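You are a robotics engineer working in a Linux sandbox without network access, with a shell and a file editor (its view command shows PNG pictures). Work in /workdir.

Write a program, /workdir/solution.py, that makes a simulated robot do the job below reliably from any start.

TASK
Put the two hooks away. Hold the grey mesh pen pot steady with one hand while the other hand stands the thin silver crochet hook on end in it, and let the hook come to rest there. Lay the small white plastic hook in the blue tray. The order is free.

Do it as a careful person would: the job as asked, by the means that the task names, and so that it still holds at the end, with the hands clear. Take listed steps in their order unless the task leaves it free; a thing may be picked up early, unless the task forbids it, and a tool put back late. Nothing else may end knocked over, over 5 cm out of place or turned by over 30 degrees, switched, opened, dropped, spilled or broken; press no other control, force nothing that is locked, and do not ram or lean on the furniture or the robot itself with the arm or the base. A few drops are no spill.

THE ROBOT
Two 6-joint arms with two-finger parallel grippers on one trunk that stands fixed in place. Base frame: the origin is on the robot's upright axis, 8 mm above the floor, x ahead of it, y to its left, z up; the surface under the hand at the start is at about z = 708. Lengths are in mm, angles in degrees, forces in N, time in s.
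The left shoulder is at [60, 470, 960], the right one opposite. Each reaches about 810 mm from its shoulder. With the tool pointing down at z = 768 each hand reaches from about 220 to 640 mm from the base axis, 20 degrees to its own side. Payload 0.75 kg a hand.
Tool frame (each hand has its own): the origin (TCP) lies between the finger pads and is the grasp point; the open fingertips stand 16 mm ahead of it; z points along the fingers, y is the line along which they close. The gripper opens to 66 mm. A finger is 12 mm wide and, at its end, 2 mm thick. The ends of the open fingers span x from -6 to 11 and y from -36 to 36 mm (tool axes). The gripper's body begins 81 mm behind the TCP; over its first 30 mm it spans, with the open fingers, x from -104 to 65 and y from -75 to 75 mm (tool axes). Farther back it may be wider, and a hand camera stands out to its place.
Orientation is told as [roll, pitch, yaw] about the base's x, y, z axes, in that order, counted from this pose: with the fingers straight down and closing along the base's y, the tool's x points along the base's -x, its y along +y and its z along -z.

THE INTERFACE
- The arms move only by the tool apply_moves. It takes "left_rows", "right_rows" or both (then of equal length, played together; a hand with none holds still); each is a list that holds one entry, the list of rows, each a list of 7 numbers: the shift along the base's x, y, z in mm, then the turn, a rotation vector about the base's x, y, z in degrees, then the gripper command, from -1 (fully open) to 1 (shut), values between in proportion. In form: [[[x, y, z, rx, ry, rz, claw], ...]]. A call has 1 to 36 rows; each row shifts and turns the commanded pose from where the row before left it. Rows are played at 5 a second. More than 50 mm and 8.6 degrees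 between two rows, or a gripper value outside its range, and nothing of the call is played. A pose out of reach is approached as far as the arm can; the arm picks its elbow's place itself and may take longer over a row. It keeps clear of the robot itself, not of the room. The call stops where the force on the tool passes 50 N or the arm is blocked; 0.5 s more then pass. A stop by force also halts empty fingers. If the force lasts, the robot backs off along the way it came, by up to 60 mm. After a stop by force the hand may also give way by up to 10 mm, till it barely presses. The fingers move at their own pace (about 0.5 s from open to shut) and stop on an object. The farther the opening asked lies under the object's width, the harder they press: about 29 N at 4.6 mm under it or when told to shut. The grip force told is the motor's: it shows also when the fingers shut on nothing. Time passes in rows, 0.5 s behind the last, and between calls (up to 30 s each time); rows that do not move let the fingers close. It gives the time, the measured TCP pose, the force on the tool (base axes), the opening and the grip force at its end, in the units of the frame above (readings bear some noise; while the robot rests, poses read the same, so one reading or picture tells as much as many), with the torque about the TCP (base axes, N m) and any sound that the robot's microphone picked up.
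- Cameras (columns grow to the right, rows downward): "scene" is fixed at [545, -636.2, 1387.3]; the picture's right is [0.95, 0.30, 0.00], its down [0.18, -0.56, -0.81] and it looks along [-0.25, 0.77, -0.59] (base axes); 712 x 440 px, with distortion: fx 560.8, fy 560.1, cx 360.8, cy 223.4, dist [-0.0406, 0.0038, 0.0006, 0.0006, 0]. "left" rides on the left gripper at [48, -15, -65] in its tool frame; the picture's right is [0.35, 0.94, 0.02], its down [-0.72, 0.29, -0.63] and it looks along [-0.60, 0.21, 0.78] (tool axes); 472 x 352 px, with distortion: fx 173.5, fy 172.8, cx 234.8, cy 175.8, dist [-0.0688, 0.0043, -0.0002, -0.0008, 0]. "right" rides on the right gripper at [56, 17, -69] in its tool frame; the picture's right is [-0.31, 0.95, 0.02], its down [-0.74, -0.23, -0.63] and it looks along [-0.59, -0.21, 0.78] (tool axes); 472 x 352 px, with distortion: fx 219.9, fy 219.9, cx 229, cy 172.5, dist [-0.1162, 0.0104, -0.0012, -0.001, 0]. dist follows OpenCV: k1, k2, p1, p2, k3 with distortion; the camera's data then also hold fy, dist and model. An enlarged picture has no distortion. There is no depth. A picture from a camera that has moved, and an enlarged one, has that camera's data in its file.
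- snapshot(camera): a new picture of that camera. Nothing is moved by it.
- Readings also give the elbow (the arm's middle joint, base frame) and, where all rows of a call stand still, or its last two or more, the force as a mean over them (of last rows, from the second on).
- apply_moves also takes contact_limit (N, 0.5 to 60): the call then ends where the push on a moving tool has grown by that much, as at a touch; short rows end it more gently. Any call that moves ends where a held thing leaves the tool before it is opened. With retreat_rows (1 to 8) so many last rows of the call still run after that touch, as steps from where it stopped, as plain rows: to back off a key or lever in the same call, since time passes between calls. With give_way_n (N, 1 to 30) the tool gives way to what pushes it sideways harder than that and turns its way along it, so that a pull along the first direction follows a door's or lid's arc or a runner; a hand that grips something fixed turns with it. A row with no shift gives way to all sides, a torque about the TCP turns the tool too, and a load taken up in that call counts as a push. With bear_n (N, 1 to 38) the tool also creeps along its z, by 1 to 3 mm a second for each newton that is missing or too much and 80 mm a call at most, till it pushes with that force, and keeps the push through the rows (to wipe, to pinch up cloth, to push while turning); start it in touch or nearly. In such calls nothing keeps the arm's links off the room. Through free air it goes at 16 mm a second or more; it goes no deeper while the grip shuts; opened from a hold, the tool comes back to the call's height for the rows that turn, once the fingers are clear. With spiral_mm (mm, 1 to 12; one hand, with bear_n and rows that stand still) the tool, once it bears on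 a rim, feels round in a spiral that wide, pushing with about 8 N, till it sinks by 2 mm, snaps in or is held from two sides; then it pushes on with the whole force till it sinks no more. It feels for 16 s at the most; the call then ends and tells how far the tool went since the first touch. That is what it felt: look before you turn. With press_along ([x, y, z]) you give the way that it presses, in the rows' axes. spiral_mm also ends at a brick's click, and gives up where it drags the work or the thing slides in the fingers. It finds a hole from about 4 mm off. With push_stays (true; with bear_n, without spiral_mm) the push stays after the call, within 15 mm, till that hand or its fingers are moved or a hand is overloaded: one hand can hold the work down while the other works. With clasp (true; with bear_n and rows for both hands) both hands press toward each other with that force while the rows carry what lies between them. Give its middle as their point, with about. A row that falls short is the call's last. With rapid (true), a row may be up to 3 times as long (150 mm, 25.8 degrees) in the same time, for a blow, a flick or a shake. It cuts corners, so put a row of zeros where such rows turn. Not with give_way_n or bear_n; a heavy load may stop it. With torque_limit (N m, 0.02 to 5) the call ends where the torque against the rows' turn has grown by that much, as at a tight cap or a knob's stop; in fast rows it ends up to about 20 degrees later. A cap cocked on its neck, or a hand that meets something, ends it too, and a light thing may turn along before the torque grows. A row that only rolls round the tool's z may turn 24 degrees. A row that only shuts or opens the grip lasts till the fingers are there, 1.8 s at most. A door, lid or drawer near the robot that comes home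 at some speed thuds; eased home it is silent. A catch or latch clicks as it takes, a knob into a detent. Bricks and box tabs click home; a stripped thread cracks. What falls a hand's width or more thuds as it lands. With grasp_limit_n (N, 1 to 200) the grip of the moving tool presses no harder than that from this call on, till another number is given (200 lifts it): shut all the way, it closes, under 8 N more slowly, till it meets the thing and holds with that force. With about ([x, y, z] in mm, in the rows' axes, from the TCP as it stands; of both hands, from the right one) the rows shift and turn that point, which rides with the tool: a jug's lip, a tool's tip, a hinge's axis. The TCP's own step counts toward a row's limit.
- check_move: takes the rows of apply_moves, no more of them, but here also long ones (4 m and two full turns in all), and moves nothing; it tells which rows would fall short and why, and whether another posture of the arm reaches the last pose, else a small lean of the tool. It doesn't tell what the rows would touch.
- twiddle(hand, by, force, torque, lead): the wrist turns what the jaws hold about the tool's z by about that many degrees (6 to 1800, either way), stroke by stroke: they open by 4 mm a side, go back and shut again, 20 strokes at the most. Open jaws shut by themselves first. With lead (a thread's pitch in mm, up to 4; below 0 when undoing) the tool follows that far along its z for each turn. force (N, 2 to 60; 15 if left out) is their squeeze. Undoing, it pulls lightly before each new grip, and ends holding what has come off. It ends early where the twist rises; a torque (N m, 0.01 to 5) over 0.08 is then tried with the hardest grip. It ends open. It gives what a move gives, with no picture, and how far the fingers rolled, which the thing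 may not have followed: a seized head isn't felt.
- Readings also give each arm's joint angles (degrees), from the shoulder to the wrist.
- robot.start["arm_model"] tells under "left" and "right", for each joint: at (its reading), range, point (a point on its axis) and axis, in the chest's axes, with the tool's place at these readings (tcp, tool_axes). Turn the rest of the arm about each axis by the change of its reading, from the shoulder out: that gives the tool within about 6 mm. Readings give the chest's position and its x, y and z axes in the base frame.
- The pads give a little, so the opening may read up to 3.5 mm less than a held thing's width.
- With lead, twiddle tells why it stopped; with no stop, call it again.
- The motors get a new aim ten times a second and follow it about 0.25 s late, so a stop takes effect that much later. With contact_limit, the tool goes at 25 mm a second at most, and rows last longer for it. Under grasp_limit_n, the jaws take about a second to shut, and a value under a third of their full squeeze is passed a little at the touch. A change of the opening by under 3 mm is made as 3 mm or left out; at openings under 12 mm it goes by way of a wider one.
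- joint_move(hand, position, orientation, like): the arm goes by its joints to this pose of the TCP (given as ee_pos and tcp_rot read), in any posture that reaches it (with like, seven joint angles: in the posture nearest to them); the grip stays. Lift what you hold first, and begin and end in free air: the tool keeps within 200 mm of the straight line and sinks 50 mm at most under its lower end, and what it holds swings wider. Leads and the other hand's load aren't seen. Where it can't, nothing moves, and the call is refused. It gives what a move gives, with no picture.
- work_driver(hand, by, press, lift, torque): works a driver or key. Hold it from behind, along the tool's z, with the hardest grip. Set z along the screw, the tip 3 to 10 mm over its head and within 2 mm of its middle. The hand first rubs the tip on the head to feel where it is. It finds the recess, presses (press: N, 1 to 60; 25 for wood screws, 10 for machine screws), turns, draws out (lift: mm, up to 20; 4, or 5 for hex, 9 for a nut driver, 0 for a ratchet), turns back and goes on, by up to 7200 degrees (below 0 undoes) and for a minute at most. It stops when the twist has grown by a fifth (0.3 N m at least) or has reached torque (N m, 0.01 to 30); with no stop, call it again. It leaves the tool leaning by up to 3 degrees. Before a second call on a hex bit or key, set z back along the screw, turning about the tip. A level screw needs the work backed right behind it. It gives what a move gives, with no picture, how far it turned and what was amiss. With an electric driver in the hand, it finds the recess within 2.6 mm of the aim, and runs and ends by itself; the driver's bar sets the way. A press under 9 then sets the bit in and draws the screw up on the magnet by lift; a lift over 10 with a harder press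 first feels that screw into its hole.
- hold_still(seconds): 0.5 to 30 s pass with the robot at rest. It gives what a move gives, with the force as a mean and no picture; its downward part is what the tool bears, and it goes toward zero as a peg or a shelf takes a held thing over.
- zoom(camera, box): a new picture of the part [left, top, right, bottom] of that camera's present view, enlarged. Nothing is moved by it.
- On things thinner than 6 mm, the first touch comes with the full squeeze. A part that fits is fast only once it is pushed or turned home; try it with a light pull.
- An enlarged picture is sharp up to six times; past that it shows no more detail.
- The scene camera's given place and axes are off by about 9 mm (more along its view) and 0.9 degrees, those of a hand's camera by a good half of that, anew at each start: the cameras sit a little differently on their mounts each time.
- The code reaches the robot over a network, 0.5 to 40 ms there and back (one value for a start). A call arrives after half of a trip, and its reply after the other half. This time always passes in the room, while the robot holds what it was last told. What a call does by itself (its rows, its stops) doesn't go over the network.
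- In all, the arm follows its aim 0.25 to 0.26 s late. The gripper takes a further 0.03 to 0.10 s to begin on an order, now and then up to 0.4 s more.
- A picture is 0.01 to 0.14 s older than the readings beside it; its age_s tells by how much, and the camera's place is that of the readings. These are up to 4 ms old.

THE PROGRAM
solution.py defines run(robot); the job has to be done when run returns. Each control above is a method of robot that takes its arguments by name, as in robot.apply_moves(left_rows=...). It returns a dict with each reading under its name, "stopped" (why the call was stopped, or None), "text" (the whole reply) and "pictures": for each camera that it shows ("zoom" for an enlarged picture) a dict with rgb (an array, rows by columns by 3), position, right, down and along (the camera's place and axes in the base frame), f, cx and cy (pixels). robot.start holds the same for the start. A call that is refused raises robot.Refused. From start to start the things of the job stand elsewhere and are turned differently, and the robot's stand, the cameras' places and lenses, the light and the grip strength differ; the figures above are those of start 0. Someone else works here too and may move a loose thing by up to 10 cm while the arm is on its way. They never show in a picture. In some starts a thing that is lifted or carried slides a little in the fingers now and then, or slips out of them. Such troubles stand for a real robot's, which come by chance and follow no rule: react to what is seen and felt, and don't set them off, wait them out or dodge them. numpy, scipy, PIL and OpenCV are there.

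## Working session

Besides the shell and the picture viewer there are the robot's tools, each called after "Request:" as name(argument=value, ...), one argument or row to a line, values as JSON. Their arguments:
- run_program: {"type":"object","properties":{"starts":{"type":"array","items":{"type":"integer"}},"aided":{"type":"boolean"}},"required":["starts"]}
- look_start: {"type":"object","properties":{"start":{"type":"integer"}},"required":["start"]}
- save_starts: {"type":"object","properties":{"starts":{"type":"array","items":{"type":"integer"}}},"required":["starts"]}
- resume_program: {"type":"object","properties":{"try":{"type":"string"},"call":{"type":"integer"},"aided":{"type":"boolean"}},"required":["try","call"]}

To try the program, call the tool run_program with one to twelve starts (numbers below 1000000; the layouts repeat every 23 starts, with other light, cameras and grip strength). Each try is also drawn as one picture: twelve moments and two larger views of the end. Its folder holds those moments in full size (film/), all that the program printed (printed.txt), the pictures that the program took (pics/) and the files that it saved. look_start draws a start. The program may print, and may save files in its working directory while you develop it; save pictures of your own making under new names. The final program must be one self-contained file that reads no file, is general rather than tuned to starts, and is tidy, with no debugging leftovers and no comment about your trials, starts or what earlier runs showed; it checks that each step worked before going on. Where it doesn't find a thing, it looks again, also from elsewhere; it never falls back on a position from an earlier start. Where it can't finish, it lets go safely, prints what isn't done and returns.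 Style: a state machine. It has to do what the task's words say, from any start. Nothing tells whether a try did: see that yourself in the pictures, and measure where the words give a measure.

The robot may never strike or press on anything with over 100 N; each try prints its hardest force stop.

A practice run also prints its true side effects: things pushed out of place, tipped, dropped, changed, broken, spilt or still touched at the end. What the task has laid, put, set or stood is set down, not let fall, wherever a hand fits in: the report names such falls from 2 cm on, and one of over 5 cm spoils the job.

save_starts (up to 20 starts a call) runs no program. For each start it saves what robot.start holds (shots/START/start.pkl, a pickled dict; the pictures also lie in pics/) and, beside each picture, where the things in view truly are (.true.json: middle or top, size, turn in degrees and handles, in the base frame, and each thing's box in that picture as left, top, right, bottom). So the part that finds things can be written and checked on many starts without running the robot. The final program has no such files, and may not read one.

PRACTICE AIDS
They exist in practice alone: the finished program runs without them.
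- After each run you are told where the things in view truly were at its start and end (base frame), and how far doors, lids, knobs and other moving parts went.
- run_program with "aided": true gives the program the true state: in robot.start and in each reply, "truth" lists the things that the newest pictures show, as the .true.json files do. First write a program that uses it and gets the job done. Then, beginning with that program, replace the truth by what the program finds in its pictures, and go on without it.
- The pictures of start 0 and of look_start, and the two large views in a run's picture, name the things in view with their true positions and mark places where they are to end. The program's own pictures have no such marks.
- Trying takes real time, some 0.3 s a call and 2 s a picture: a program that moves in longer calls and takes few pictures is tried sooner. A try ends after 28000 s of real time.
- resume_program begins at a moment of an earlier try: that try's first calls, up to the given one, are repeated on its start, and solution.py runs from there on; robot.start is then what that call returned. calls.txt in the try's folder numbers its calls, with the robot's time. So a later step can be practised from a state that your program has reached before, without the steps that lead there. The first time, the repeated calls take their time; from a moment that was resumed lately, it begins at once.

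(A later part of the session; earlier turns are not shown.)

View /workdir/tmp/a.png

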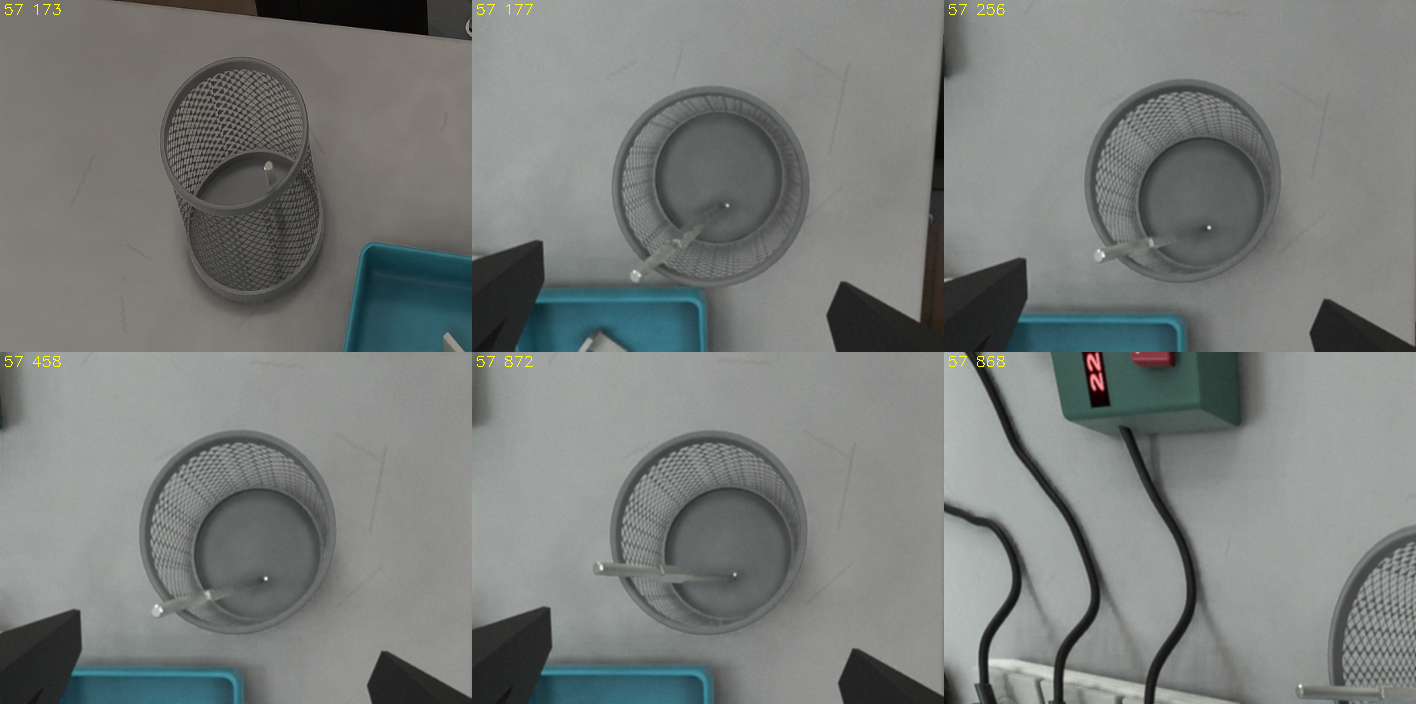

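```bash
cd /workdir/dev && cat src/80_plans.py src/70_eyes.py
```

```text
# --------------------------------------------------------------------------------------
# Choosing poses
# --------------------------------------------------------------------------------------

STUBS = np.array([14.0, 19.0])  # how far from its tail or its head the crochet hook is held
ROD_LEAN = 10 * DEG
OVER_RIM = 24.0  # how high the crochet hook passes over the pot


class Poses:
    """Tool poses to choose from, each with the opening to come in with and a cost."""

    def __init__(self, tcp, axes, gap, cost):
        self.tcp, self.axes, self.cost = tcp, axes, cost
        self.gap = np.broadcast_to(gap, np.shape(cost))

    def __getitem__(self, index):
        return Poses(self.tcp[index], self.axes[index], self.gap[index], self.cost[index])

    def ranked(self, count):
        """The cheapest of them, without those that are impossible."""
        order = np.argsort(self.cost)[:count]
        return self[order[np.isfinite(self.cost[order])]]

    @property
    def possible(self):
        return np.isfinite(self.cost).any()

    def best(self, purpose):
        if not self.possible:
            raise NoWay(f"no pose was found {purpose}")
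        return self[self.cost.argmin()]

    def weighed(self, arm, rise=0.0, skip=()):
        """With the cost of joints near their ends and of little room, here and higher up."""
        cost = np.array(self.cost, float)
        for height in {0.0, rise}:
            q = arm.joints(self.tcp + UP * height, self.axes)
            cost += lack(arm.slack(q) / DEG, 10, 0) + 0.1 * (q[:, 3] ** 2 + q[:, 5] ** 2)
            cost += sum(2 * np.exp(-8 * ((q - failed) ** 2).sum(1)) for failed in arm.failures)
            open_ = np.isfinite(cost)
            balls = arm.balls(q[open_], self.gap[open_], NO_LOAD)
            fingers, body = np.split(balls, [2 * len(FINGER_BALLS)], axis=1)
            above = (body[..., 2] - body[..., 3]).min(1) - arm.room.table
            cost[open_] += (lack(arm.room.clearance(fingers, ("table", *skip)), 5, -5)
                            + lack(arm.room.clearance(body), 25, 0) + lack(above, 35, 15))
        return Poses(self.tcp, self.axes, self.gap, cost)

    def crowding(self, arm, others, rise=0.0, load=NO_LOAD):
        """For each set of the other arm's balls: the cost of how near the arm and its load come
        to it in each pose and on the way down to it."""
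        heights = np.linspace(0, rise, int(rise / 35) + 1)[:, None, None]
        balls = arm.balls(arm.joints(self.tcp + UP * heights, self.axes), self.gap, load)
        own, carried = np.split(balls, [balls.shape[2] - len(load)], axis=2)
        return np.array([lack(ball_gap(own, other).min(0), 35, 8)
                         + lack(ball_gap(carried, other).min(0), 22, 4)
                         for other in others]).reshape(len(others), len(self.cost))


def lack(value, wanted, least):
    """A cost that grows from nothing at the wanted value to impossible under the least one."""
    short = np.maximum(wanted - value, 0) / (wanted - least)
    return np.where(short > 1, np.inf, 8 * short ** 2)


def pinch_axes(heading, lean, cant):
    """Fingers that close across the heading, lean along it and cant to its side."""
    return turn("z", heading) @ turn("x", cant) @ tool_axes(0.0, lean)


def looking_poses(arm, target, near, steepness):
    """Poses for a clear look at the target, about so steep, not far from the joint angles near."""
    swing, tilt, roll, far = choices(np.arange(-30, 31, 15), np.arange(-30, 51, 10),
                                     np.arange(-150, 151, 30), (1, 1.25, 1.55, 1.9))
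    axes = tool_axes(bearing(target - SHOULDER[arm.side]) + swing * DEG, tilt * DEG, roll * DEG)
    tcp, line = viewing_place(arm, target, axes, far * 230)
    sight = np.pad(target + line[:, None] * np.linspace(0.25, 1, 8)[:, None], ((0, 0), (0, 0), (0, 1)))
    cost = (lack(arm.room.clearance(sight, ("table", "unmapped")), 30, -30) + 6 * (far - 1)
            + lack(np.arcsin(unit(line)[:, 2]), steepness, steepness - 40 * DEG)
            + np.abs(arm.joints(tcp, axes) - near).sum(1))
    looks = Poses(tcp, axes, FULL_GAP, cost).weighed(arm)
    looks.cost += 2 * looks.crowding(arm, [arm.other.balls(arm.other.q)])[0]
    return looks


def white_hook_grasps(arm, hook):
    spots, headings, widths = map(np.array, zip(*hook.pinches()))
    spots[:, 2] = np.maximum(spots[:, 2] - 3, hook.bottom + 5)
    k, flip, lean, cant = choices(range(len(spots)), (0, np.pi), np.arange(-30, 31, 10),
                                  np.arange(-20, 21, 10))
    axes = pinch_axes(headings[k] + flip, lean * DEG, cant * DEG)
    cost = (lean / 25) ** 2 + (cant / 8) ** 2 + widths[k] / 10
    return Poses(spots[k] - axes @ TIP, axes, widths[k] + 20, cost).weighed(arm, 45, (hook.NAME,))


def laying_poses(arm, grasp, thing, places, yaws):
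    """Poses in which the grasped thing lies as it did, but at these places and turned so far."""
    k, yaw = choices(range(len(places)), yaws)
    tcp = places[k] + turn("z", yaw) @ (grasp.tcp - thing.foot)
    cost = 3 * np.abs(np.sin(yaw / 2)) + np.linalg.norm(places[k] - places.mean(0), axis=1) / 12
    return Poses(tcp, turn("z", yaw) @ grasp.axes, grasp.gap, cost).weighed(arm, 45, (thing.NAME,))


def poses_in_tray(arm, grasp, hook, tray):
    places = tray.floor + np.column_stack(choices((-15, 0, 15), (-8, 0, 8))) @ tray.axes[:, :2].T
    return laying_poses(arm, grasp, hook, places, np.arange(0, 360, 15) * DEG)


def plan_white_hook(arm, hook, tray):
    """The grasps of the white hook, each with the cost of laying it down as well."""
    grasps = white_hook_grasps(arm, hook).ranked(16)
    grasps.cost += [poses_in_tray(arm, grasp, hook, tray).cost.min() for grasp in grasps]
    return grasps


def rim_grasps(arm, pot, depth=10.0):
    """Poses in which one finger is inside of the pot's rim and the other outside."""
    around, flip, lean = choices(np.arange(0, 360, 15) * DEG, (-np.pi / 2, np.pi / 2),
                                 np.arange(-30, 61, 10) * DEG)
    axes = pinch_axes(around + flip, lean, 0.0)
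    rim = pot.mouth + level(around) * (Pot.RADIUS - 0.04) * pot.size
    tips = rim + axes[:, :, 2] * (0.8 * depth / np.cos(lean))[:, None] - UP * 0.2 * depth
    cost = lack(-lean / DEG, -45, -62)
    return Poses(tips - axes @ TIP, axes, 28.0, cost).weighed(arm, 35, (pot.NAME,))


def place_for_pot(room, pot):
    """A bare place on the table that both hands reach well, with a clear way there."""
    places = places_round(pot.foot, 320, 10)
    shifts = np.pad(places - pot.foot, ((0, 0), (0, 1))) * np.linspace(0.4, 1, 7)[:, None, None]
    free = room.clearance(pot.balls() + shifts[..., None, :], ("table", pot.NAME)).min(0)
    cost = (lack(room.bare(places[:, :2]), 80, 50) + lack(free, 25, 5)
            + lack(-reaches(places).max(0), -680, -770) + np.linalg.norm(shifts[-1], axis=1) / 100)
    if not np.isfinite(cost.min()) or np.linalg.norm(shifts[-1, cost.argmin()]) < 30:
        raise NoWay("no better place was found for the pen pot")
    return places[cost.argmin()]


def plan_pot_move(arm, pot, place):
    """The grasps of the pot, each with the cost of setting it down at this place as well."""
    grasps = rim_grasps(arm, pot, depth=16.0).ranked(200)
    there = Poses(grasps.tcp + place - pot.foot, grasps.axes, grasps.gap, grasps.cost)
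    return Poses(grasps.tcp, grasps.axes, grasps.gap, there.weighed(arm, 35, (pot.NAME,)).cost)


def rod_grasps(arm, rod):
    head, flip, lean, cant = choices((0, 1), (0, np.pi), np.arange(-36, 37, 6), np.arange(-12, 13, 4))
    axes = pinch_axes(bearing(rod.axes[:, 0]) + flip, lean * DEG, cant * DEG)
    spots = rod.centre + np.outer((2 * head - 1) * (rod.HALF * rod.size - STUBS[head]), rod.axes[:, 0])
    cost = (cant / 3) ** 2 + 2 * head
    return Poses(spots - axes @ TIP, axes, 24.0, cost).weighed(arm, 35, (rod.NAME,))


def poses_as_first(arm, grasp, rod, first):
    """Poses in which the grasped rod lies about as it did at first, either way round."""
    yaws = bearing(first.axes[:, 0]) - bearing(rod.axes[:, 0]) + np.add(*choices((0, 180), (-20, 0, 20))) * DEG
    return laying_poses(arm, grasp, rod, first.foot[None], yaws)


def plan_rod_back(arm, rod, first):
    """The grasps of the rod, each with the cost of laying it back as well."""
    grasps = rod_grasps(arm, rod).ranked(24)
    grasps.cost += [poses_as_first(arm, grasp, rod, first).cost.min() for grasp in grasps]
    return grasps


def free_end(rod):
    """For a rod placed in the tool frame: its end far from the fingers and the way there."""
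    way = rod.axes[:, 0] * np.sign((rod.centre - TIP) @ rod.axes[:, 0])
    return rod.centre + way * rod.HALF * rod.size, way


def standing_poses(arm, rod, pot):
    """Poses in which the held rod (tool frame) stands on the pot's floor and all but leans on
    the rim."""
    foot, way = free_end(rod)
    toward, spin = choices(np.arange(0, 360, 30) * DEG, np.arange(0, 360, 12) * DEG)
    axes = (rotation(np.cross(UP, level(toward)) * ROD_LEAN) @ turn("z", spin)
            @ Rotation.align_vectors(-UP, way)[0].as_matrix())
    out = (Pot.RADIUS - 0.05 - rod.RADIUS - np.tan(ROD_LEAN)) * pot.size - 4
    tcp = pot.placed(UP * (Pot.FLOOR - 0.5)) + level(toward) * out - axes @ foot
    return Poses(tcp, axes, 34.0, np.zeros(len(tcp))).weighed(arm, pot.size + OVER_RIM)


def plan_rod(arm, rod, pot, others):
    """The grasps of the rod, and for each set of the other arm's balls the cost of each grasp
    with that of standing the rod in the pot."""
    grasps = rod_grasps(arm, rod).ranked(24)
    costs = grasps.cost + grasps.crowding(arm, others, 35)
    for k, grasp in enumerate(grasps):
        held = rod.within(grasp.tcp, grasp.axes)
        stands = standing_poses(arm, held, pot).ranked(48)
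        crowding = stands.crowding(arm, others, pot.size + OVER_RIM, held.balls())
        costs[:, k] += (stands.cost + crowding).min(1, initial=np.inf)
    return grasps, costs


def plan_hold(holder, rod, pot):
    """The holds on the pot, each with the cost of what the other hand then has to do."""
    holds = rim_grasps(holder, pot).ranked(120)
    shut = holder.balls(holder.joints(holds.tcp, holds.axes), 5.0)
    holds.cost += plan_rod(holder.other, rod, pot, shut)[1].min(1, initial=np.inf)
    return holds


# --------------------------------------------------------------------------------------
# Taking pictures
# --------------------------------------------------------------------------------------

class Eyes:
    def __init__(self, link, calibration, arms):
        self.link, self.calibration, self.arms = link, calibration, arms
        self.lenses = link.robot.start["pictures"]
        self.first = {camera: View(camera, picture) for camera, picture in self.lenses.items()}

    def camera_pose(self, camera):
        if camera == "scene":
            view = self.calibration.place(self.first[camera])
            return view.position, view.axes
        offset, lean = self.calibration.mount(camera)
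        tcp, axes = self.arms[camera].pose
        return tcp + axes @ offset, axes @ lean

    def whole(self, camera):
        reply = self.link.call("snapshot", camera=camera)
        return self.calibration.place(View(camera, reply["pictures"][camera]))

    def zoom(self, camera, points, margin=0.0):
        """An enlarged picture that takes in these points, with an angle to spare round them."""
        position, axes = self.camera_pose(camera)
        local = (points - position) @ axes
        flat = np.clip(local[:, :2] / np.maximum(local[:, 2:], 10), -1.7, 1.7)
        uv = cv2.projectPoints(np.column_stack([flat, np.ones(len(flat))]), np.zeros(3),
                               np.zeros(3), *lens_of(self.lenses[camera]))[0][:, 0]
        size, spare = self.first[camera].size, margin * self.first[camera].f
        low = np.clip(uv.min(0) - spare, 0, size - 40)
        high = np.clip(uv.max(0) + spare, low + 40, size)
        half = size * np.clip(((high - low) / size).max(), 1 / 6, 1) / 2
        middle = np.clip((low + high) / 2, half, size - half)
        box = [int(round(v)) for v in (*(middle - half), *(middle + half))]
        reply = self.link.call("zoom", camera=camera, box=box)
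        return self.calibration.place(View(camera, reply["pictures"]["zoom"]))

    def panorama(self, camera, points):
        """A sharp picture of what stands at these points, pieced together from enlarged tiles."""
        whole = self.whole(camera)
        times = float(np.clip(1.6 / whole.pixels_per_mm(points.mean(0)), 2, 5))
        uv = np.clip(whole.project(np.vstack([points, points + 120 * UP])), 25, whole.size - 25)
        view = copy.copy(whole)
        view.f, view.centre = whole.f * times, (whole.centre - uv.min(0) + 25) * times
        view.size = np.int32((np.ptp(uv, axis=0) + 50) * times)

        def warped(source, image):
            scale = view.f / source.f
            warp = np.column_stack([np.eye(2) * scale, view.centre - scale * source.centre])
            return cv2.warpAffine(image, warp, tuple(view.size))

        coarse = view.rgb = warped(whole, whole.rgb)
        uv = view.project(points)
        for middle in tile_middles(uv[view.shows(uv)], whole.size - 50):
            corners = middle + (whole.size / 2 - 5) * np.column_stack(choices((-1, 1), (-1, 1)))
            tile = self.zoom(camera, view.position + view.rays(corners) * 1000)
            fade = np.pad(np.ones(tile.size[::-1] - 44, np.float32), 20, "linear_ramp")
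            rgb, share = warped(tile, tile.rgb), warped(tile, np.pad(fade, 2))
            inside = share[::5, ::5] > 0.5
            gain = np.median((coarse[::5, ::5][inside] + 1.0) / (rgb[::5, ::5][inside] + 1.0), 0)
            view.rgb = cv2.blendLinear(cv2.transform(rgb, np.diag(gain)), view.rgb, share, 1 - share)
        return view

    def sight_lines(self, points):
        """Points on the lines from the scene camera to these points, as balls."""
        lens = self.camera_pose("scene")[0]
        along = points[:, None] + unit(lens - points)[:, None] * np.arange(0, 800, 25)[:, None]
        return np.pad(along.reshape(-1, 3), ((0, 0), (0, 1)))


def tile_middles(uv, tile):
    """Middles of tiles, in strips, that cover these pixel places."""
    def spread(values, width):
        count = max(int(np.ceil(np.ptp(values) / width)), 1)
        return (values.min() + values.max()) / 2 + (np.arange(count) - (count - 1) / 2) * width

    middles = []
    for v in spread(uv[:, 1], tile[1]) if len(uv) else ():
        strip = uv[np.abs(uv[:, 1] - v) <= tile[1] / 2, 0]
        middles += [np.array([u, v]) for u in spread(strip, tile[0])] if len(strip) else []
    return middles


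def viewing_place(arm, target, axes, distance):
    """Where the TCP is when the hand camera has the target just clear of the fingertips, and
    the line from the target to the camera."""
    lens = arm.calibration.mount(arm.side)[0]
    line = axes @ unit(lens - TIP - [20, 0, 0]) * distance[:, None]
    return target + line - axes @ lens, line


def overlooking_pose(arm, target, used, steepness):
    """A safe posture that has the target in view from at least so steep an angle, and differs
    most from those used already."""
    swing, tilt, roll, distance = choices(np.arange(-45, 46, 15), np.arange(-15, 76, 15),
                                          np.arange(-90, 91, 30), (340, 400, 470, 560, 660))
    heading = bearing(target - SHOULDER[arm.side]) + swing * DEG
    axes = tool_axes(heading, tilt * DEG, roll * DEG)
    tcp, line = viewing_place(arm, target, axes, distance)
    q = arm.joints(tcp, axes)
    usable = ((arm.slack(q) > 10 * DEG) & (unit(line)[:, 2] > np.sin(steepness)) & (q[:, 1] > -50 * DEG)
              & (np.abs(q[:, 3]) < 70 * DEG) & (q[:, 4] > 35 * DEG))
    q, distance = q[usable], distance[usable]
    weights = np.array([0, 1, 1, 1.2, 1, 0.6])
    novelty = np.linalg.norm((q[:, None] - np.array(used)) * weights, axis=-1).min(1)
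    merit = np.where(arm.clearances(q).min(0) > 15, novelty - distance / 400, -np.inf)
    if not np.isfinite(merit).any():
        raise NoWay(f"the {arm.side} hand has no safe place to look from")
    return q[merit.argmax()]


def parking_pose(arm, sight_lines, height):
    """A drawn-in posture that keeps out of the scene camera's sight lines."""
    inward = -np.sign(SHOULDER[arm.side][1])
    swing, reach, rise = choices(np.arange(-10, 91, 10), (190, 240, 300), (0, 60))
    heading = inward * swing * DEG
    tcp = SHOULDER[arm.side] * [1, 1, 0] + level(heading) * reach[:, None] + np.outer(height + rise, UP)
    q = arm.joints(tcp, tool_axes(heading, 0.0))
    merit = np.array([min(ball_gap(balls, sight_lines), 50.0) for balls in arm.balls(q)])
    merit -= 6 * np.abs(q[:, 0] - inward * 45 * DEG) + rise / 30
    return q[np.argmax(merit - 1e3 * (arm.slack(q) < 0) - 20 * np.maximum(25 - arm.clearances(q).min(0), 0))]
```

```bash
cd /workdir/dev && cat src/60_arm.py src/50_room.py
```

```text
# --------------------------------------------------------------------------------------
# Moving an arm
# --------------------------------------------------------------------------------------

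class Link:
    """The robot and its newest readings."""

    def __init__(self, robot):
        self.robot = robot
        self.reading = robot.start

    def call(self, name, **arguments):
        try:
            reply = getattr(self.robot, name)(**arguments)
        except self.robot.Refused as refusal:
            raise Setback(f"{name} was refused: {refusal}") from None
        if "left_ee_pos" in reply:
            self.reading = reply
        return reply


class Route:
    """An arm's way through a list of joint angles. Its tightness is 0 if it keeps the margin, as
    far as its ends allow, and 1 if it keeps half of it. A load is best carried low over bare table."""

    def __init__(self, arm, stops, margin):
        self.stops = stops
        self.path = np.concatenate([np.linspace(a, b, 30) for a, b in zip(stops, stops[1:])])
        tcp, axes = forward(arm.side, self.path)[2:]
        gone = np.cumsum(np.linalg.norm(np.diff(tcp, axis=0, prepend=tcp[:1]), axis=1))
        free = arm.clearances(self.path)
        at_goal = np.maximum(free[:, -1:], [[-np.inf], [12]])
        wanted = np.minimum(free[:, :1] + 0.1 * gone, at_goal + 0.1 * (gone[-1] - gone))
        wanted = np.minimum(wanted - 3, [[margin], [30]])
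        short = np.maximum(wanted - free, 0) / (np.maximum(wanted, 0) / 2 + 3)
        strain = max(min(slack(stops[[0, -1]]).min(), 0) - slack(self.path).min() - DEG, 0)
        self.tightness = short.max() + strain / DEG
        rows = arm.strides(self.path, 30.0)
        if len(arm.load):
            load = (tcp + axes @ arm.load[:, :3].mean(0))[1:]
            rows *= ((load[:, 2] - arm.room.table) / 200
                     + np.interp(arm.room.bare(load[:, :2]), [0, 60], [2, 0.3]))
        self.cost = 3 * (self.tightness + short.mean()) + rows.sum() / 35

    def __lt__(self, other):
        return self.cost < other.cost


class Arm:
    """One arm. Its poses are true ones: the calibration corrects the readings."""
    FRICTION = np.array([0.25, 0.65, 0.35, 0.2, 0.1, 0.1]) * DEG  # how far joints trail their aim

    def __init__(self, side, link, calibration, room):
        self.side, self.link, self.calibration, self.room = side, link, calibration, room
        self.other = None
        self.claw = -1.0
        self.aim = read_pose(link.reading, side)  # the commanded pose
        self.trailing = np.zeros(6)  # the way that each joint last turned
        self.load = NO_LOAD  # balls round the held thing, tool frame
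        self.failures = []  # postures in which something went wrong

    @property
    def q(self):
        return (inverse(self.side, *read_pose(self.link.reading, self.side))
                + self.calibration.joint_errors(self.side))

    @property
    def pose(self):
        tcp, axes = forward(self.side, self.q)[2:]
        return tcp + self.calibration.shifts[self.side], axes

    @property
    def gap(self):
        return float(self.link.reading[self.side + "_finger_gap"])

    @property
    def push(self):
        """The upward force on the tool."""
        return float(self.link.reading[self.side + "_force"][2])

    def joints(self, tcp, axes):
        return inverse(self.side, tcp - self.calibration.shifts[self.side], axes)

    def slack(self, q):
        """As slack, but the arm also has to stay on the work's side of its shoulder."""
        return np.minimum(slack(q), 35 * DEG - q[..., 0] * np.sign(SHOULDER[self.side][1]))

    def balls(self, q, gap=None, load=None):
        """Balls round the fingers, the rest of the hand, the forearm, the upper arm and the load."""
        load = self.load if load is None else load
        local = np.vstack([FINGER_BALLS, FINGER_BALLS * [1, -1, 1, 1], BODY_BALLS,
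                           [*self.calibration.mount(self.side)[0], 20]])
        opening = np.zeros((len(local), 3))
        opening[:2 * len(FINGER_BALLS), 1] = np.repeat([0.5, -0.5], len(FINGER_BALLS))
        places = local[:, :3] + np.multiply.outer(self.gap if gap is None else gap, opening)
        elbow, wrist, tcp, axes = forward(self.side, q)
        share = np.linspace(1 / 6, 1, 6)[:, None]
        centres = self.calibration.shifts[self.side] + np.concatenate([
            tcp[..., None, :] + places @ np.swapaxes(axes, -1, -2),
            wrist[..., None, :] + share * (elbow - wrist)[..., None, :],
            elbow[..., None, :] + share * (SHOULDER[self.side] - elbow)[..., None, :],
            tcp[..., None, :] + load[:, :3] @ np.swapaxes(axes, -1, -2)], -2)
        radii = np.concatenate([local[:, 3], np.repeat([55.0, 42.0], 6), load[:, 3]])[:, None]
        return np.concatenate([centres, np.broadcast_to(radii, centres.shape[:-1] + (1,))], -1)

    def clearances(self, q):
        """The distances to the room's solids and to the other arm."""
        balls = self.balls(q)
        return np.stack([self.room.clearance(balls), ball_gap(balls, self.other.balls(self.other.q))])

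    def sees(self, view, points):
        """Which of these points show in the hand camera's view and not behind the fingers."""
        fingers = self.balls(self.q)[:2 * len(FINGER_BALLS)]
        rays = unit(points - view.position)[:, None]
        aside = np.linalg.norm(np.cross(rays, fingers[:, :3] - view.position), axis=-1)
        return view.shows(view.project(points)) & (aside > 0.8 * fingers[:, 3]).all(1)

    def send(self, rows, **options):
        parts = np.int32(1 + (np.linalg.norm(np.reshape(rows, (-1, 2, 3)), axis=2) // [45, 8]).max(1))
        rows = np.repeat(rows / parts[:, None], parts, axis=0)
        for first in range(0, len(rows), 36):
            part = [[*map(float, row), self.claw] for row in rows[first:first + 36]]
            reply = self.link.call("apply_moves", **{self.side + "_rows": [part]}, **options)
            for row in np.array(part):
                self.aim = self.aim[0] + row[:3], rotation(row[3:6] * DEG) @ self.aim[1]
            read = read_pose(reply, self.side)
            lag = steps_between(*map(np.stack, zip(read, self.aim))).reshape(2, 3)
            if (reply["stopped"] or "out of reach" in reply["text"]
                    or (np.linalg.norm(lag, axis=1) > [30, 6]).any()):
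                self.aim = read
            if reply["stopped"]:
                raise Setback(f"the {self.side} arm {reply['stopped']}")

    def rest(self):
        self.send(np.zeros((1, 6)))

    def grip(self, gap, force=200):
        self.claw = float(np.clip(1 - 2 * gap / FULL_GAP, -1, 1))
        self.send(np.zeros((2, 6)), grasp_limit_n=force)

    def play(self, path, step, keep_lag):
        """Follow a dense joint path from here, in rows of at most step mm that ease in and out.
        Joints that turn round are given the extra way that their friction takes up. Over a
        short way the arm keeps its present lag behind the commanded pose."""
        shares = np.concatenate([[0], np.cumsum(self.strides(path, step))])
        count = int(np.ceil(shares[-1]))
        pace = np.ones(max(count, 1)) if count < 3 else np.r_[0.3, 0.7, np.ones(count - 2), 0.7, 0.3]
        marks = np.concatenate([[0], np.cumsum(pace)]) * shares[-1] / pace.sum()
        path = np.column_stack([np.interp(marks, shares, joint) for joint in path.T])
        aims = [path[0] + self.FRICTION * self.trailing]
        for before, q in zip(path, path[1:]):
            self.trailing = np.clip(self.trailing + (q - before) / (0.25 * DEG), -1, 1)
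            aims.append(q + self.FRICTION * self.trailing)
        tcp, axes = forward(self.side, aims - self.calibration.joint_errors(self.side))[2:]
        if not keep_lag:
            tcp[0], axes[0] = self.aim
        self.send(steps_between(tcp, axes))

    def strides(self, path, step):
        """The length of each piece of a joint path, counted in rows."""
        steps = steps_between(*forward(self.side, path)[2:])
        return np.maximum.reduce([np.linalg.norm(steps[:, :3], axis=1) / step,
                                  np.linalg.norm(steps[:, 3:], axis=1) / min(6.0, step / 2),
                                  np.abs(np.diff(path, axis=0)).max(1) / (8 * DEG)]) + 1e-9

    def glide(self, tcp, axes, step=12.0):
        """Move the tool along a straight line."""
        here, lean = self.pose
        share = np.linspace(0, 1, 25)[:, None]
        swing = Rotation.from_matrix(axes @ lean.T).as_rotvec()
        path = self.joints(here + share * (tcp - here), rotation(share * swing) @ lean)
        if slack(path).min() < min(slack(path[0]), 0) - 8 * DEG:
            raise NoWay(f"a straight move is out of the {self.side} arm's reach")
        self.play(np.unwrap(path, axis=0), step, keep_lag=True)

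    def settle(self, tcp, axes, step=12.0, within=2.5):
        """Glide there and take out what the soft joints leave over."""
        for _ in range(4):
            self.glide(tcp, axes, step)
            if np.linalg.norm(self.pose[0] - tcp) < within:
                return
        if np.linalg.norm(self.pose[0] - tcp) > 8:
            raise Setback(f"the {self.side} hand did not get to its place")

    def touch_down(self, tcp, axes):
        """Sink toward this pose, at last in small steps, till something holds the tool up.
        Tells whether that happened about there."""
        self.glide(tcp + UP * min(self.pose[0][2] - tcp[2] - 8, 12), axes, step=8)
        lag, pushes = 0.0, []
        while self.pose[0][2] > tcp[2] - 16:
            here = self.pose[0]
            pushes.append(self.push)
            self.send([[*np.clip((tcp - here)[:2] / 3, -0.8, 0.8), -2.5, 0, 0, 0]])
            lag = max(lag + 2.1 - (here[2] - self.pose[0][2]), 0)
            pressing = self.push - np.median(pushes)
            if lag > 3 or (lag > 1 and pressing > 8):
                if pressing > 12:
                    self.send([[0, 0, (pressing - 8) / 5, 0, 0, 0]])
                return np.linalg.norm(self.pose[0] - tcp) < 20
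        return False

    def rise(self, by):
        tcp, axes = self.pose
        self.glide(tcp + UP * by, axes)

    def travel(self, goal, margin=30.0):
        """Go to these joint angles by a short and clear way."""
        if np.abs(goal - self.q).max() > 1.5 * DEG:
            self.play(self.route(goal, margin).path, 22.0 if len(self.load) else 30.0, keep_lag=False)

    def route(self, goal, margin):
        """The best of the ways straight and over the top, bent further to lower its cost."""
        heights = (0, 50, 110, 180)
        ends = itertools.product(*[[self.raised(q, by) for by in heights] for q in (self.q, goal)])
        best = min(Route(self, np.array([self.q, a, (a + b) / 2, b, goal]), margin) for a, b in ends)
        random = np.random.default_rng(len(self.failures))
        for spread in np.geomspace(30, 4, 500 if best.tightness > 0.1 or len(self.load) else 0):
            bend = random.normal(0, spread * DEG, 6) * [1, 0.6, 0.6, 1, 1, 2]
            stops = best.stops + np.outer([0, *random.random(3) ** 2, 0], bend)
            best = min(best, Route(self, stops, margin))
        if best.tightness > 1:
            raise NoWay(f"no clear way was found for the {self.side} arm")
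        return best

    def raised(self, q, by):
        """The same pose higher up, drawn toward the shoulder as far as reach requires."""
        tcp, axes = forward(self.side, q)[2:]
        higher = inverse(self.side, tcp + UP * by - level(q[0]) * np.arange(0, 200, 20)[:, None], axes)
        return np.clip(higher[np.argmax(higher[:, 2] > JOINT_LOW[2])], JOINT_LOW, JOINT_HIGH)


class Hand(Arm):
    """An arm that takes hold of things."""
    EMPTY = 1.5  # fingers that are nearer together than this hold nothing

    def __init__(self, *arguments):
        super().__init__(*arguments)
        self.thing = self.grasp = None  # the held thing as it lay, and the tool's pose then

    @property
    def holds(self):
        return self.thing is not None and self.gap > self.EMPTY

    @property
    def held(self):
        """The held thing in the tool frame."""
        return self.thing.within(self.grasp.tcp, self.grasp.axes)

    def check_hold(self):
        if not self.holds:
            raise Setback(f"the {self.thing.NAME} is not in the fingers")

    def close_on(self, thing, force):
        self.grip(0, force)
        self.thing, self.grasp = thing, Poses(*self.pose, self.gap + 18, 0.0)
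        self.check_hold()

    def lift(self, by):
        del self.room.solids[self.thing.NAME]
        self.load = self.held.balls()
        self.rise(by)
        self.check_hold()

    def bring_over(self, pose, height, margin=30.0):
        self.travel(self.joints(pose.tcp + UP * height, pose.axes), margin)
        self.settle(pose.tcp + UP * height, pose.axes, within=3.5)

    def set_down(self, pose):
        """Lower the held thing from above this pose till it bears, and let go. Returns it."""
        self.check_hold()
        if not self.touch_down(pose.tcp, pose.axes):
            raise Setback(f"the {self.thing.NAME} found nothing to rest on")
        self.check_hold()
        self.send([[0, 0, 5, 0, 0, 0]])
        thing = self.thing.carried(self.grasp, pose.tcp, pose.axes)
        self.let_go(pose.gap)
        return thing

    def let_go(self, gap=0.0):
        """Open the shut fingers by stages, so that what they held settles gently."""
        self.thing, self.load = None, NO_LOAD
        if self.claw == 1:
            for opening in (self.gap + 9, self.gap + 14, max(self.gap + 19, gap)):
                self.grip(opening)


# --------------------------------------------------------------------------------------
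# What the arms have to keep clear of
# --------------------------------------------------------------------------------------

TALLEST = 245  # nothing near the work stands higher above the table


def box_plan(centre, yaw, half):
    """The signed distance to a rectangle on the floor plan."""
    axes = turn("z", yaw)[:2, :2]

    def distance(xy):
        over = np.abs((xy - centre[:2]) @ axes) - half
        return np.linalg.norm(np.maximum(over, 0), axis=-1) + np.minimum(over.max(-1), 0)
    return distance


def disc_plan(centre, radius):
    return lambda xy: np.linalg.norm(xy - centre[:2], axis=-1) - radius


def wall_of(plan, thickness):
    return lambda xy: np.abs(plan(xy) + thickness / 2) - thickness / 2


def grid_plan(origin, cell, taken):
    distance = (ndimage.distance_transform_edt(~taken) - 0.5) * cell

    def lookup(xy):
        return ndimage.map_coordinates(distance, np.moveaxis((xy - origin) / cell, -1, 0),
                                       order=1, mode="nearest")
    return lookup


def count_views(views, points):
    """In how many views each point lies in front of plain background, and in front of green."""
    free, green = np.zeros((2,) + points.shape[:-1])
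    for view in views:
        colours, uv = view.colours(), view.project(points)
        uv[(points - view.position) @ view.axes[:, 2] < 30] = -9
        even = np.linalg.norm(slopes(np.log(colours[..., 2] + 0.05)), axis=-1) < 0.03
        plain = even & (colours[..., 1] < 0.2) & (colours[..., 2] > 0.55)
        plain = cv2.morphologyEx(np.uint8(plain | tinted(colours, *TRAY_HUES)), cv2.MORPH_OPEN,
                                 cv2.getStructuringElement(cv2.MORPH_ELLIPSE, (9, 9)))
        free += sample(np.float32(plain), uv)
        green += sample(np.float32(tinted(colours, 100, 185)), uv)
    return free, green


class Room:
    """Upright solids, each given by its floor plan and the height of its top."""

    def __init__(self):
        self.solids = {"deck": (box_plan(np.array([-30.0, 0.0]), 0, [205, 600]), 835.0),
                       "mast": (disc_plan(np.array([-190.0, 0.0]), 50), 2000.0)}
        self.table = None  # its height
        self.bare = None  # tells how far round a place the table is bare

    def lay_table(self, tray):
        self.table = tray.place[2]
        self.solids["table"] = (lambda xy: 150 - xy[..., 0], self.table)
        self.solids["tray"] = (wall_of(box_plan(tray.place, tray.yaw, tray.half), 4), tray.top)

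    def fence_off(self, top):
        """Keep the arms above everything on the table till it has been mapped."""
        self.solids["unmapped"] = (lambda xy: 230 - xy[..., 0], top)

    def put(self, thing):
        (x, y), sides, angle = cv2.minAreaRect(thing.corners[:, :2].astype(np.float32))
        plan = (wall_of(disc_plan(thing.centre, Pot.RADIUS * thing.size), 4) if isinstance(thing, Pot)
                else box_plan(np.array([x, y]), angle * DEG, np.array(sides) / 2))
        self.solids[thing.NAME] = (plan, thing.corners[:, 2].max())

    def map_clutter(self, views, tray, things):
        """Map what else stands on the table. It all stands behind the places of the work. The
        green things, a bottle and a press, are tall, with thin parts that stick out."""
        columns = np.stack(np.meshgrid(np.arange(150, 950, 10.0), np.arange(-600, 900, 10.0),
                                       self.table + np.arange(0, 170, 10.0), indexing="ij"), -1)
        origin, x, y = columns[0, 0, 0, :2], columns[..., 0, 0], columns[..., 0, 1]
        free, green = count_views(views, columns)
        solid = np.cumprod(free[..., 2:] < 0.7, -1) > 0
        counts, green = solid.sum(-1), (solid & (green[..., 2:] > 1.8)).any(-1)
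        work = np.array([tray.place, *(thing.centre for thing in things)])
        work = work[work[:, 1].argsort()]
        behind = x - np.interp(y, work[:, 1], work[:, 0])
        apart = np.linalg.norm(columns[..., :1, :2] - work[:, :2], axis=-1).min(-1)
        bare = ~ndimage.binary_opening(free[..., 0] < 1.5)
        bare |= ndimage.binary_fill_holes(bare) & (apart < 70)
        self.bare = grid_plan(origin, 10, ~bare | tray.contains(columns[..., 0, :]))
        heights = np.where((behind > 20) & (apart > 75), 10 + 10 * counts, 0)
        green = ndimage.binary_opening(green & (behind > -40) & (apart > 50), np.ones((2, 2)))
        tall = ndimage.binary_dilation(green, iterations=4, mask=counts > 1)
        layers = {50: heights > 30, 80: heights > 50, 130: heights > 90,
                  TALLEST: ndimage.binary_dilation(tall, np.ones((3, 3)))}
        self.solids.pop("unmapped", None)
        for top, taken in layers.items():
            if taken.any():
                self.solids[f"clutter {top}"] = (grid_plan(origin, 10, taken), self.table + top)

    def clearance(self, balls, skip=()):
        """The least distance from a set of balls to the solids."""
        least = np.full(balls.shape[:-1], 200.0)
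        for name, (plan, top) in self.solids.items():
            if name not in skip:
                beside, above = plan(balls[..., :2]), balls[..., 2] - top
                outside = np.hypot(np.maximum(beside, 0), np.maximum(above, 0))
                least = np.minimum(least, outside + np.minimum(np.maximum(beside, above), 0))
        return (least - balls[..., 3]).min(-1)
```

```bash
cd /workdir/dev && cat src/10_base.py src/20_view.py; cat trace.py | head -80
```

```text
"""Put the two hooks away.

The left hand lays the white hook in the blue tray. Then the right hand holds the pen pot
by its rim while the left hand stands the crochet hook in it.

Lengths are in mm and angles in radians; places are given in the base frame.
"""
import contextlib
import copy
import enum
import itertools

import cv2
import numpy as np
from scipy import ndimage
from scipy.optimize import least_squares, minimize
from scipy.spatial.distance import cdist
from scipy.spatial.transform import Rotation

DEG = np.pi / 180
UP = np.array([0.0, 0.0, 1.0])


class Setback(Exception):
    """A step did not work."""


class NoWay(Setback):
    """No pose or path was found for a step, so nothing has been moved."""


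# --------------------------------------------------------------------------------------
# Geometry and kinematics
# --------------------------------------------------------------------------------------

SHOULDER = {"left": np.array([60.0, 470.0, 960.0]), "right": np.array([60.0, -470.0, 960.0])}
UPPER_ARM, FOREARM, HAND, ELBOW_SET = 305.9, 300.0, 199.7, 11.25 * DEG
JOINT_LOW = np.array([-110, -75, 30, -150, 14, -165]) * DEG
JOINT_HIGH = np.array([110, 66, 168, 150, 120, 165]) * DEG
FULL_GAP = 66.0
TIP = np.array([4.4, 0.0, 16.0])  # midway between the fingers' ends, tool frame

# Balls (x, y, z, radius; tool frame) that cover one finger and the gripper's body.
FINGER_BALLS = np.array([(4, 0, 11, 5), (1, 1, -1, 9), (-6, 4, -19, 15), (-13, 11, -42, 24),
                         (-20, 14, -68, 32)], float)
BODY_BALLS = np.array([(-15, 54, -92, 30), (-15, -54, -92, 30), (-15, 20, -95, 34),
                       (-15, -20, -95, 34), (-82, 0, -106, 36), (-45, 0, -115, 30),
                       (0, 0, -135, 38), (-15, 0, -170, 42), (0, 0, -200, 38)], float)
NO_LOAD = np.zeros((0, 4))


def unit(v):
    return v / np.maximum(np.linalg.norm(v, axis=-1, keepdims=True), 1e-9)


def bearing(v):
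    """The angle of a vector about the upright."""
    return np.arctan2(v[..., 1], v[..., 0])


def level(angle):
    """The level unit vector with this bearing."""
    return np.stack([np.cos(angle), np.sin(angle), np.zeros_like(angle)], -1)


def turn(axis, angle):
    """Rotation matrices about "x", "y" or "z"."""
    k = "xyz".index(axis)
    i, j = (k + 1) % 3, (k + 2) % 3
    m = np.zeros(np.shape(angle) + (3, 3))
    m[..., k, k] = 1
    m[..., i, i] = m[..., j, j] = np.cos(angle)
    m[..., j, i] = np.sin(angle)
    m[..., i, j] = -np.sin(angle)
    return m


def rotation(vector):
    return Rotation.from_rotvec(vector).as_matrix()


def tool_axes(heading, tilt, roll=0.0):
    """Tool axes whose fingers lean by tilt from straight down toward heading."""
    return turn("z", heading) @ turn("y", np.pi - np.asarray(tilt)) @ turn("z", roll)


def choices(*values):
    """Every combination of the given values, as one flat array for each of them."""
    return [a.ravel() for a in np.meshgrid(*values, indexing="ij")]


def cube(centre, half):
    return centre + np.column_stack(choices((-1, 1), (-1, 1), (-1, 1))) * half


def places_round(centre, reach, step=3.0):
    """A level grid of places within reach of the centre."""
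    offsets = np.column_stack(choices(*[np.arange(-reach, reach + 1, step)] * 2, [0.0]))
    return centre + offsets[np.linalg.norm(offsets, axis=1) <= reach]


def reaches(places):
    """How far these places are from each shoulder, on the floor plan."""
    return np.array([np.linalg.norm((places - at)[:, :2], axis=1) for at in SHOULDER.values()])


def forward(side, q):
    """Elbow, wrist, TCP and tool axes at these joint angles."""
    waist = turn("z", q[..., 0])
    elbow = SHOULDER[side] + (waist @ turn("y", q[..., 1] + ELBOW_SET))[..., 2] * UPPER_ARM
    fore = waist @ turn("y", q[..., 1] + q[..., 2])
    wrist = elbow + fore[..., 2] * FOREARM
    axes = fore @ turn("z", q[..., 3]) @ turn("y", q[..., 4]) @ turn("z", q[..., 5])
    return elbow, wrist, wrist + axes[..., 2] * HAND, axes


def inverse(side, tcp, axes):
    """Joint angles for a tool pose; see slack for whether the arm can take them."""
    wrist = tcp - axes[..., 2] * HAND - SHOULDER[side]
    cosine = ((wrist ** 2).sum(-1) - UPPER_ARM ** 2 - FOREARM ** 2) / (2 * UPPER_ARM * FOREARM)
    bend = np.arccos(np.clip(cosine, -1, 1))
    rise = (np.arctan2(np.hypot(wrist[..., 0], wrist[..., 1]), wrist[..., 2])
            - np.arctan2(FOREARM * np.sin(bend), UPPER_ARM + FOREARM * np.cos(bend)))
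    rest = np.swapaxes(turn("z", bearing(wrist)) @ turn("y", rise + bend), -1, -2) @ axes
    return np.stack([bearing(wrist), rise - ELBOW_SET, bend + ELBOW_SET,
                     np.arctan2(rest[..., 1, 2], rest[..., 0, 2]),
                     np.arccos(np.clip(rest[..., 2, 2], -1, 1)),
                     np.arctan2(rest[..., 2, 1], -rest[..., 2, 0])], -1)


def slack(q):
    """How far the joints are from the ends of their range and the wrist from the waist's axis."""
    out = UPPER_ARM * np.sin(q[..., 1] + ELBOW_SET) + FOREARM * np.sin(q[..., 1] + q[..., 2])
    return np.minimum(np.minimum(q - JOINT_LOW, JOINT_HIGH - q).min(-1), (out - 110) / FOREARM)


def steps_between(tcp, axes):
    """Shifts and turns (degrees) from each of these poses to the next."""
    turns = Rotation.from_matrix(axes[1:] @ np.swapaxes(axes[:-1], -1, -2))
    return np.hstack([np.diff(tcp, axis=0), turns.as_rotvec(degrees=True)])


def ball_gap(a, b):
    """The least distance from each set of balls in a to the set b."""
    apart = cdist(b[:, :3], a[..., :3].reshape(-1, 3)) - b[:, 3:]
    return (apart.min(0).reshape(a.shape[:-1]) - a[..., 3]).min(-1, initial=1000.0)


# --------------------------------------------------------------------------------------
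# Pictures
# --------------------------------------------------------------------------------------

TRAY_HUES = (186, 216)


def sample(image, uv, outside=0):
    """The image's values at these pixel places."""
    flat = np.asarray(uv, np.float32).reshape(-1, 2)
    grid = np.resize(flat, (len(flat) // 1024 + 1, 1024, 2))
    values = cv2.remap(image, np.clip(grid, -9, 30000), None, cv2.INTER_LINEAR, borderValue=outside)
    return values.reshape(-1, *image.shape[2:])[:len(flat)].reshape(uv.shape[:-1] + image.shape[2:])


def blur(image, sigma):
    return cv2.GaussianBlur(np.asarray(image, np.float32), (0, 0), sigma)


class View:
    """A picture without distortion, with the place of its camera."""

    def __init__(self, camera, picture):
        self.camera = camera
        self.rgb = np.ascontiguousarray(picture["rgb"], np.uint8)
        self.size = np.array(self.rgb.shape[1::-1])
        self.f = float(picture["f"])
        self.centre = np.array([picture["cx"], picture["cy"]], float)
        if picture.get("dist") is not None:
            ideal = np.array([[self.f, 0, self.centre[0]], [0, self.f, self.centre[1]], [0, 0, 1]])
            self.rgb = cv2.undistort(self.rgb, *lens_of(picture), None, ideal)
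        self.position = np.array(picture["position"], float)
        self.axes = np.column_stack([picture["right"], picture["down"], picture["along"]])
        self.as_told = self.position, self.axes

    def project(self, points, shifts=None):
        """Pixel places of these points; with shifts, one set of them for each shift."""
        local = (points - self.position) @ self.axes
        if shifts is not None:
            local = local.astype(np.float32) + (shifts @ self.axes).astype(np.float32)[:, None]
        scale = self.f / np.maximum(local[..., 2], 1.0)
        return np.stack([local[..., k] * scale + float(self.centre[k]) for k in (0, 1)], -1)

    def rays(self, uv):
        return ((uv - self.centre) / self.f) @ self.axes[:, :2].T + self.axes[:, 2]

    def at_height(self, uv, z):
        rays = self.rays(uv)
        return self.position + rays * (z - self.position[2]) / np.minimum(rays[..., 2:], -1e-3)

    def pixels_per_mm(self, point):
        return self.f / max((point - self.position) @ self.axes[:, 2], 1.0)

    def shows(self, uv, border=2):
        return ((uv >= border) & (uv <= self.size - 1 - border)).all(-1)

    def light(self):
        return np.log(self.rgb.mean(-1, dtype=np.float32) + 12)

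    def colours(self):
        """Hue (degrees), saturation and value, with the white table as the reference."""
        pixels = self.rgb.reshape(-1, 3)[::7]
        low, high = pixels.min(1), pixels.max(1)
        pale = (low > 0.65 * high) & (high < 250) & (low > 0.5 * np.percentile(low, 95))
        white = np.median(pixels[pale], 0) if pale.sum() > 50 else np.full(3, 200.0)
        return cv2.cvtColor(blur(self.rgb, 0.8) / np.float32(white), cv2.COLOR_RGB2HSV)


def lens_of(picture):
    matrix = np.array([[picture["f"], 0, picture["cx"]],
                       [0, picture.get("fy", picture["f"]), picture["cy"]], [0, 0, 1]], float)
    return matrix, np.array(picture.get("dist", np.zeros(5)), float)


def tinted(colours, low, high):
    """Where the hue lies between low and high."""
    hue, saturation, value = np.moveaxis(colours, -1, 0)
    return (hue > low) & (hue < high) & (saturation > 0.24) & (value > 0.2)


# ---- development tracing (not part of the final program)
_NAMES={Pot:'pen pot',CrochetHook:'crochet hook',WhiteHook:'white printed hook'}
def _truth(name,key='centre'):
    for e in reversed(SPY.log):
        for t in e[2].get('truth') or []:
            if t['name']==name and key in t: return t
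def _err(th):
    t=_truth(_NAMES[type(th)]); return '' if t is None else f'err {th.centre-t["centre"]}'
def _show(x):
    if isinstance(x,Thing): return f'<{x.NAME} {x.centre} yaw{bearing(x.axes[:,0])/DEG:.0f} up{x.axes[2]} s{x.size:.1f} sc{x.score:.2f} {_err(x)}>'
    if isinstance(x,Arm): return x.side
    if isinstance(x,type): return x.__name__
    if isinstance(x,Poses): return f'<pose {x.tcp} z{x.axes[:,2]} gap{x.gap:.0f} cost{x.cost:.1f}>'
    if isinstance(x,View): return x.camera
    if isinstance(x,list): return ','.join(map(_show,x))
    if callable(x): return ''
    return str(x)
def _trace(cls,name,after=None):
    f=getattr(cls,name,None)
    if f is None: return
    def g(s,*a,**k):
        try: r=f(s,*a,**k)
        except Setback as e:
            say('!!',name,*map(_show,a),'->',type(e).__name__,e); raise
        say(name,*[_show(x) for x in a if not isinstance(x,(Thing,np.ndarray))],'->',_show(r),after(s,*a) if after else ''); note(name,args=[x for x in a if isinstance(x,(Thing,str))],result=r if isinstance(r,Thing) else None)
        return r
    setattr(cls,name,g)
Thing.__reduce__=lambda s:(dict,(dict(s.__dict__,view=None,kind=type(s).__name__),))
def _state(s):
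    note('calib',errors=s.calibration.errors,tray=s.calibration.tray.values if s.calibration.tray else None)
    return f'=========== t={s.link.reading["time"]}'
for _s in State: _trace(Job,_s.name.lower(),_state)
def _tray(s,*a):
    t=_truth('blue parts tray','top'); tr=s.tray if isinstance(s,Scout) else s.scout.tray
    return '' if tr is None else f'{tr.place} L{tr.length:.1f}'+('' if t is None else f' err {tr.floor-t["top"]}')
_trace(Job,'sight_tray',_tray); _trace(Scout,'sight_tray',_tray); _trace(Scout,'follow_tray',_tray)
for _n in('examine','confirm','last_look','search','rod_in_pot','hook_in_tray','in_hand'): _trace(Scout,_n)
_trace(Job,'reach_for',lambda s,a,*r:f'q{a.q/DEG}'); _trace(Hand,'close_on',lambda a,*r:f'gap {a.gap} at {a.pose[0]}')
_trace(Poses,'best'); _trace(Calibration,'worst_misfit')
_fip=find_in_pot
def find_in_pot(p):
    r=_fip(p); say('in_pot',p.view.camera,_show(r)); return r
_td=Arm.touch_down
def _td2(s,tcp,*a,**k):
    n=len(SPY.log); r=_td(s,tcp,*a,**k); z=[e[2][s.side+'_ee_pos'][2] for e in SPY.log[n-1:] if s.side+'_ee_pos' in e[2]]
    say('touch_down',r,'off',s.pose[0]-tcp,'steps',-np.diff(z),'F',np.array([e[2][s.side+'_force'][2] for e in SPY.log[n:] if s.side+'_force' in e[2]])); return r
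Arm.touch_down=_td2

def _peek(s,tag):
    if not isinstance(s.thing,CrochetHook): return
    for h in(s,s.other): SPY.snapshot(camera=h.side); note('peek '+tag,held=s.held,side=s.side)
    tcp,ax=s.pose; t=_truth('crochet hook'); p=_truth('pen pot')
    if t: say('peek',tag,'rod err',tcp+ax@s.held.centre-t['centre'],t['foot_top_z'],'pot',p['centre'],p['yaw'],p['tilt'],'gap',s.gap)
_sd=Hand.set_down
def _sd2(s,pose):
    _peek(s,'above'); return _sd(s,pose)
Hand.set_down=_sd2
```

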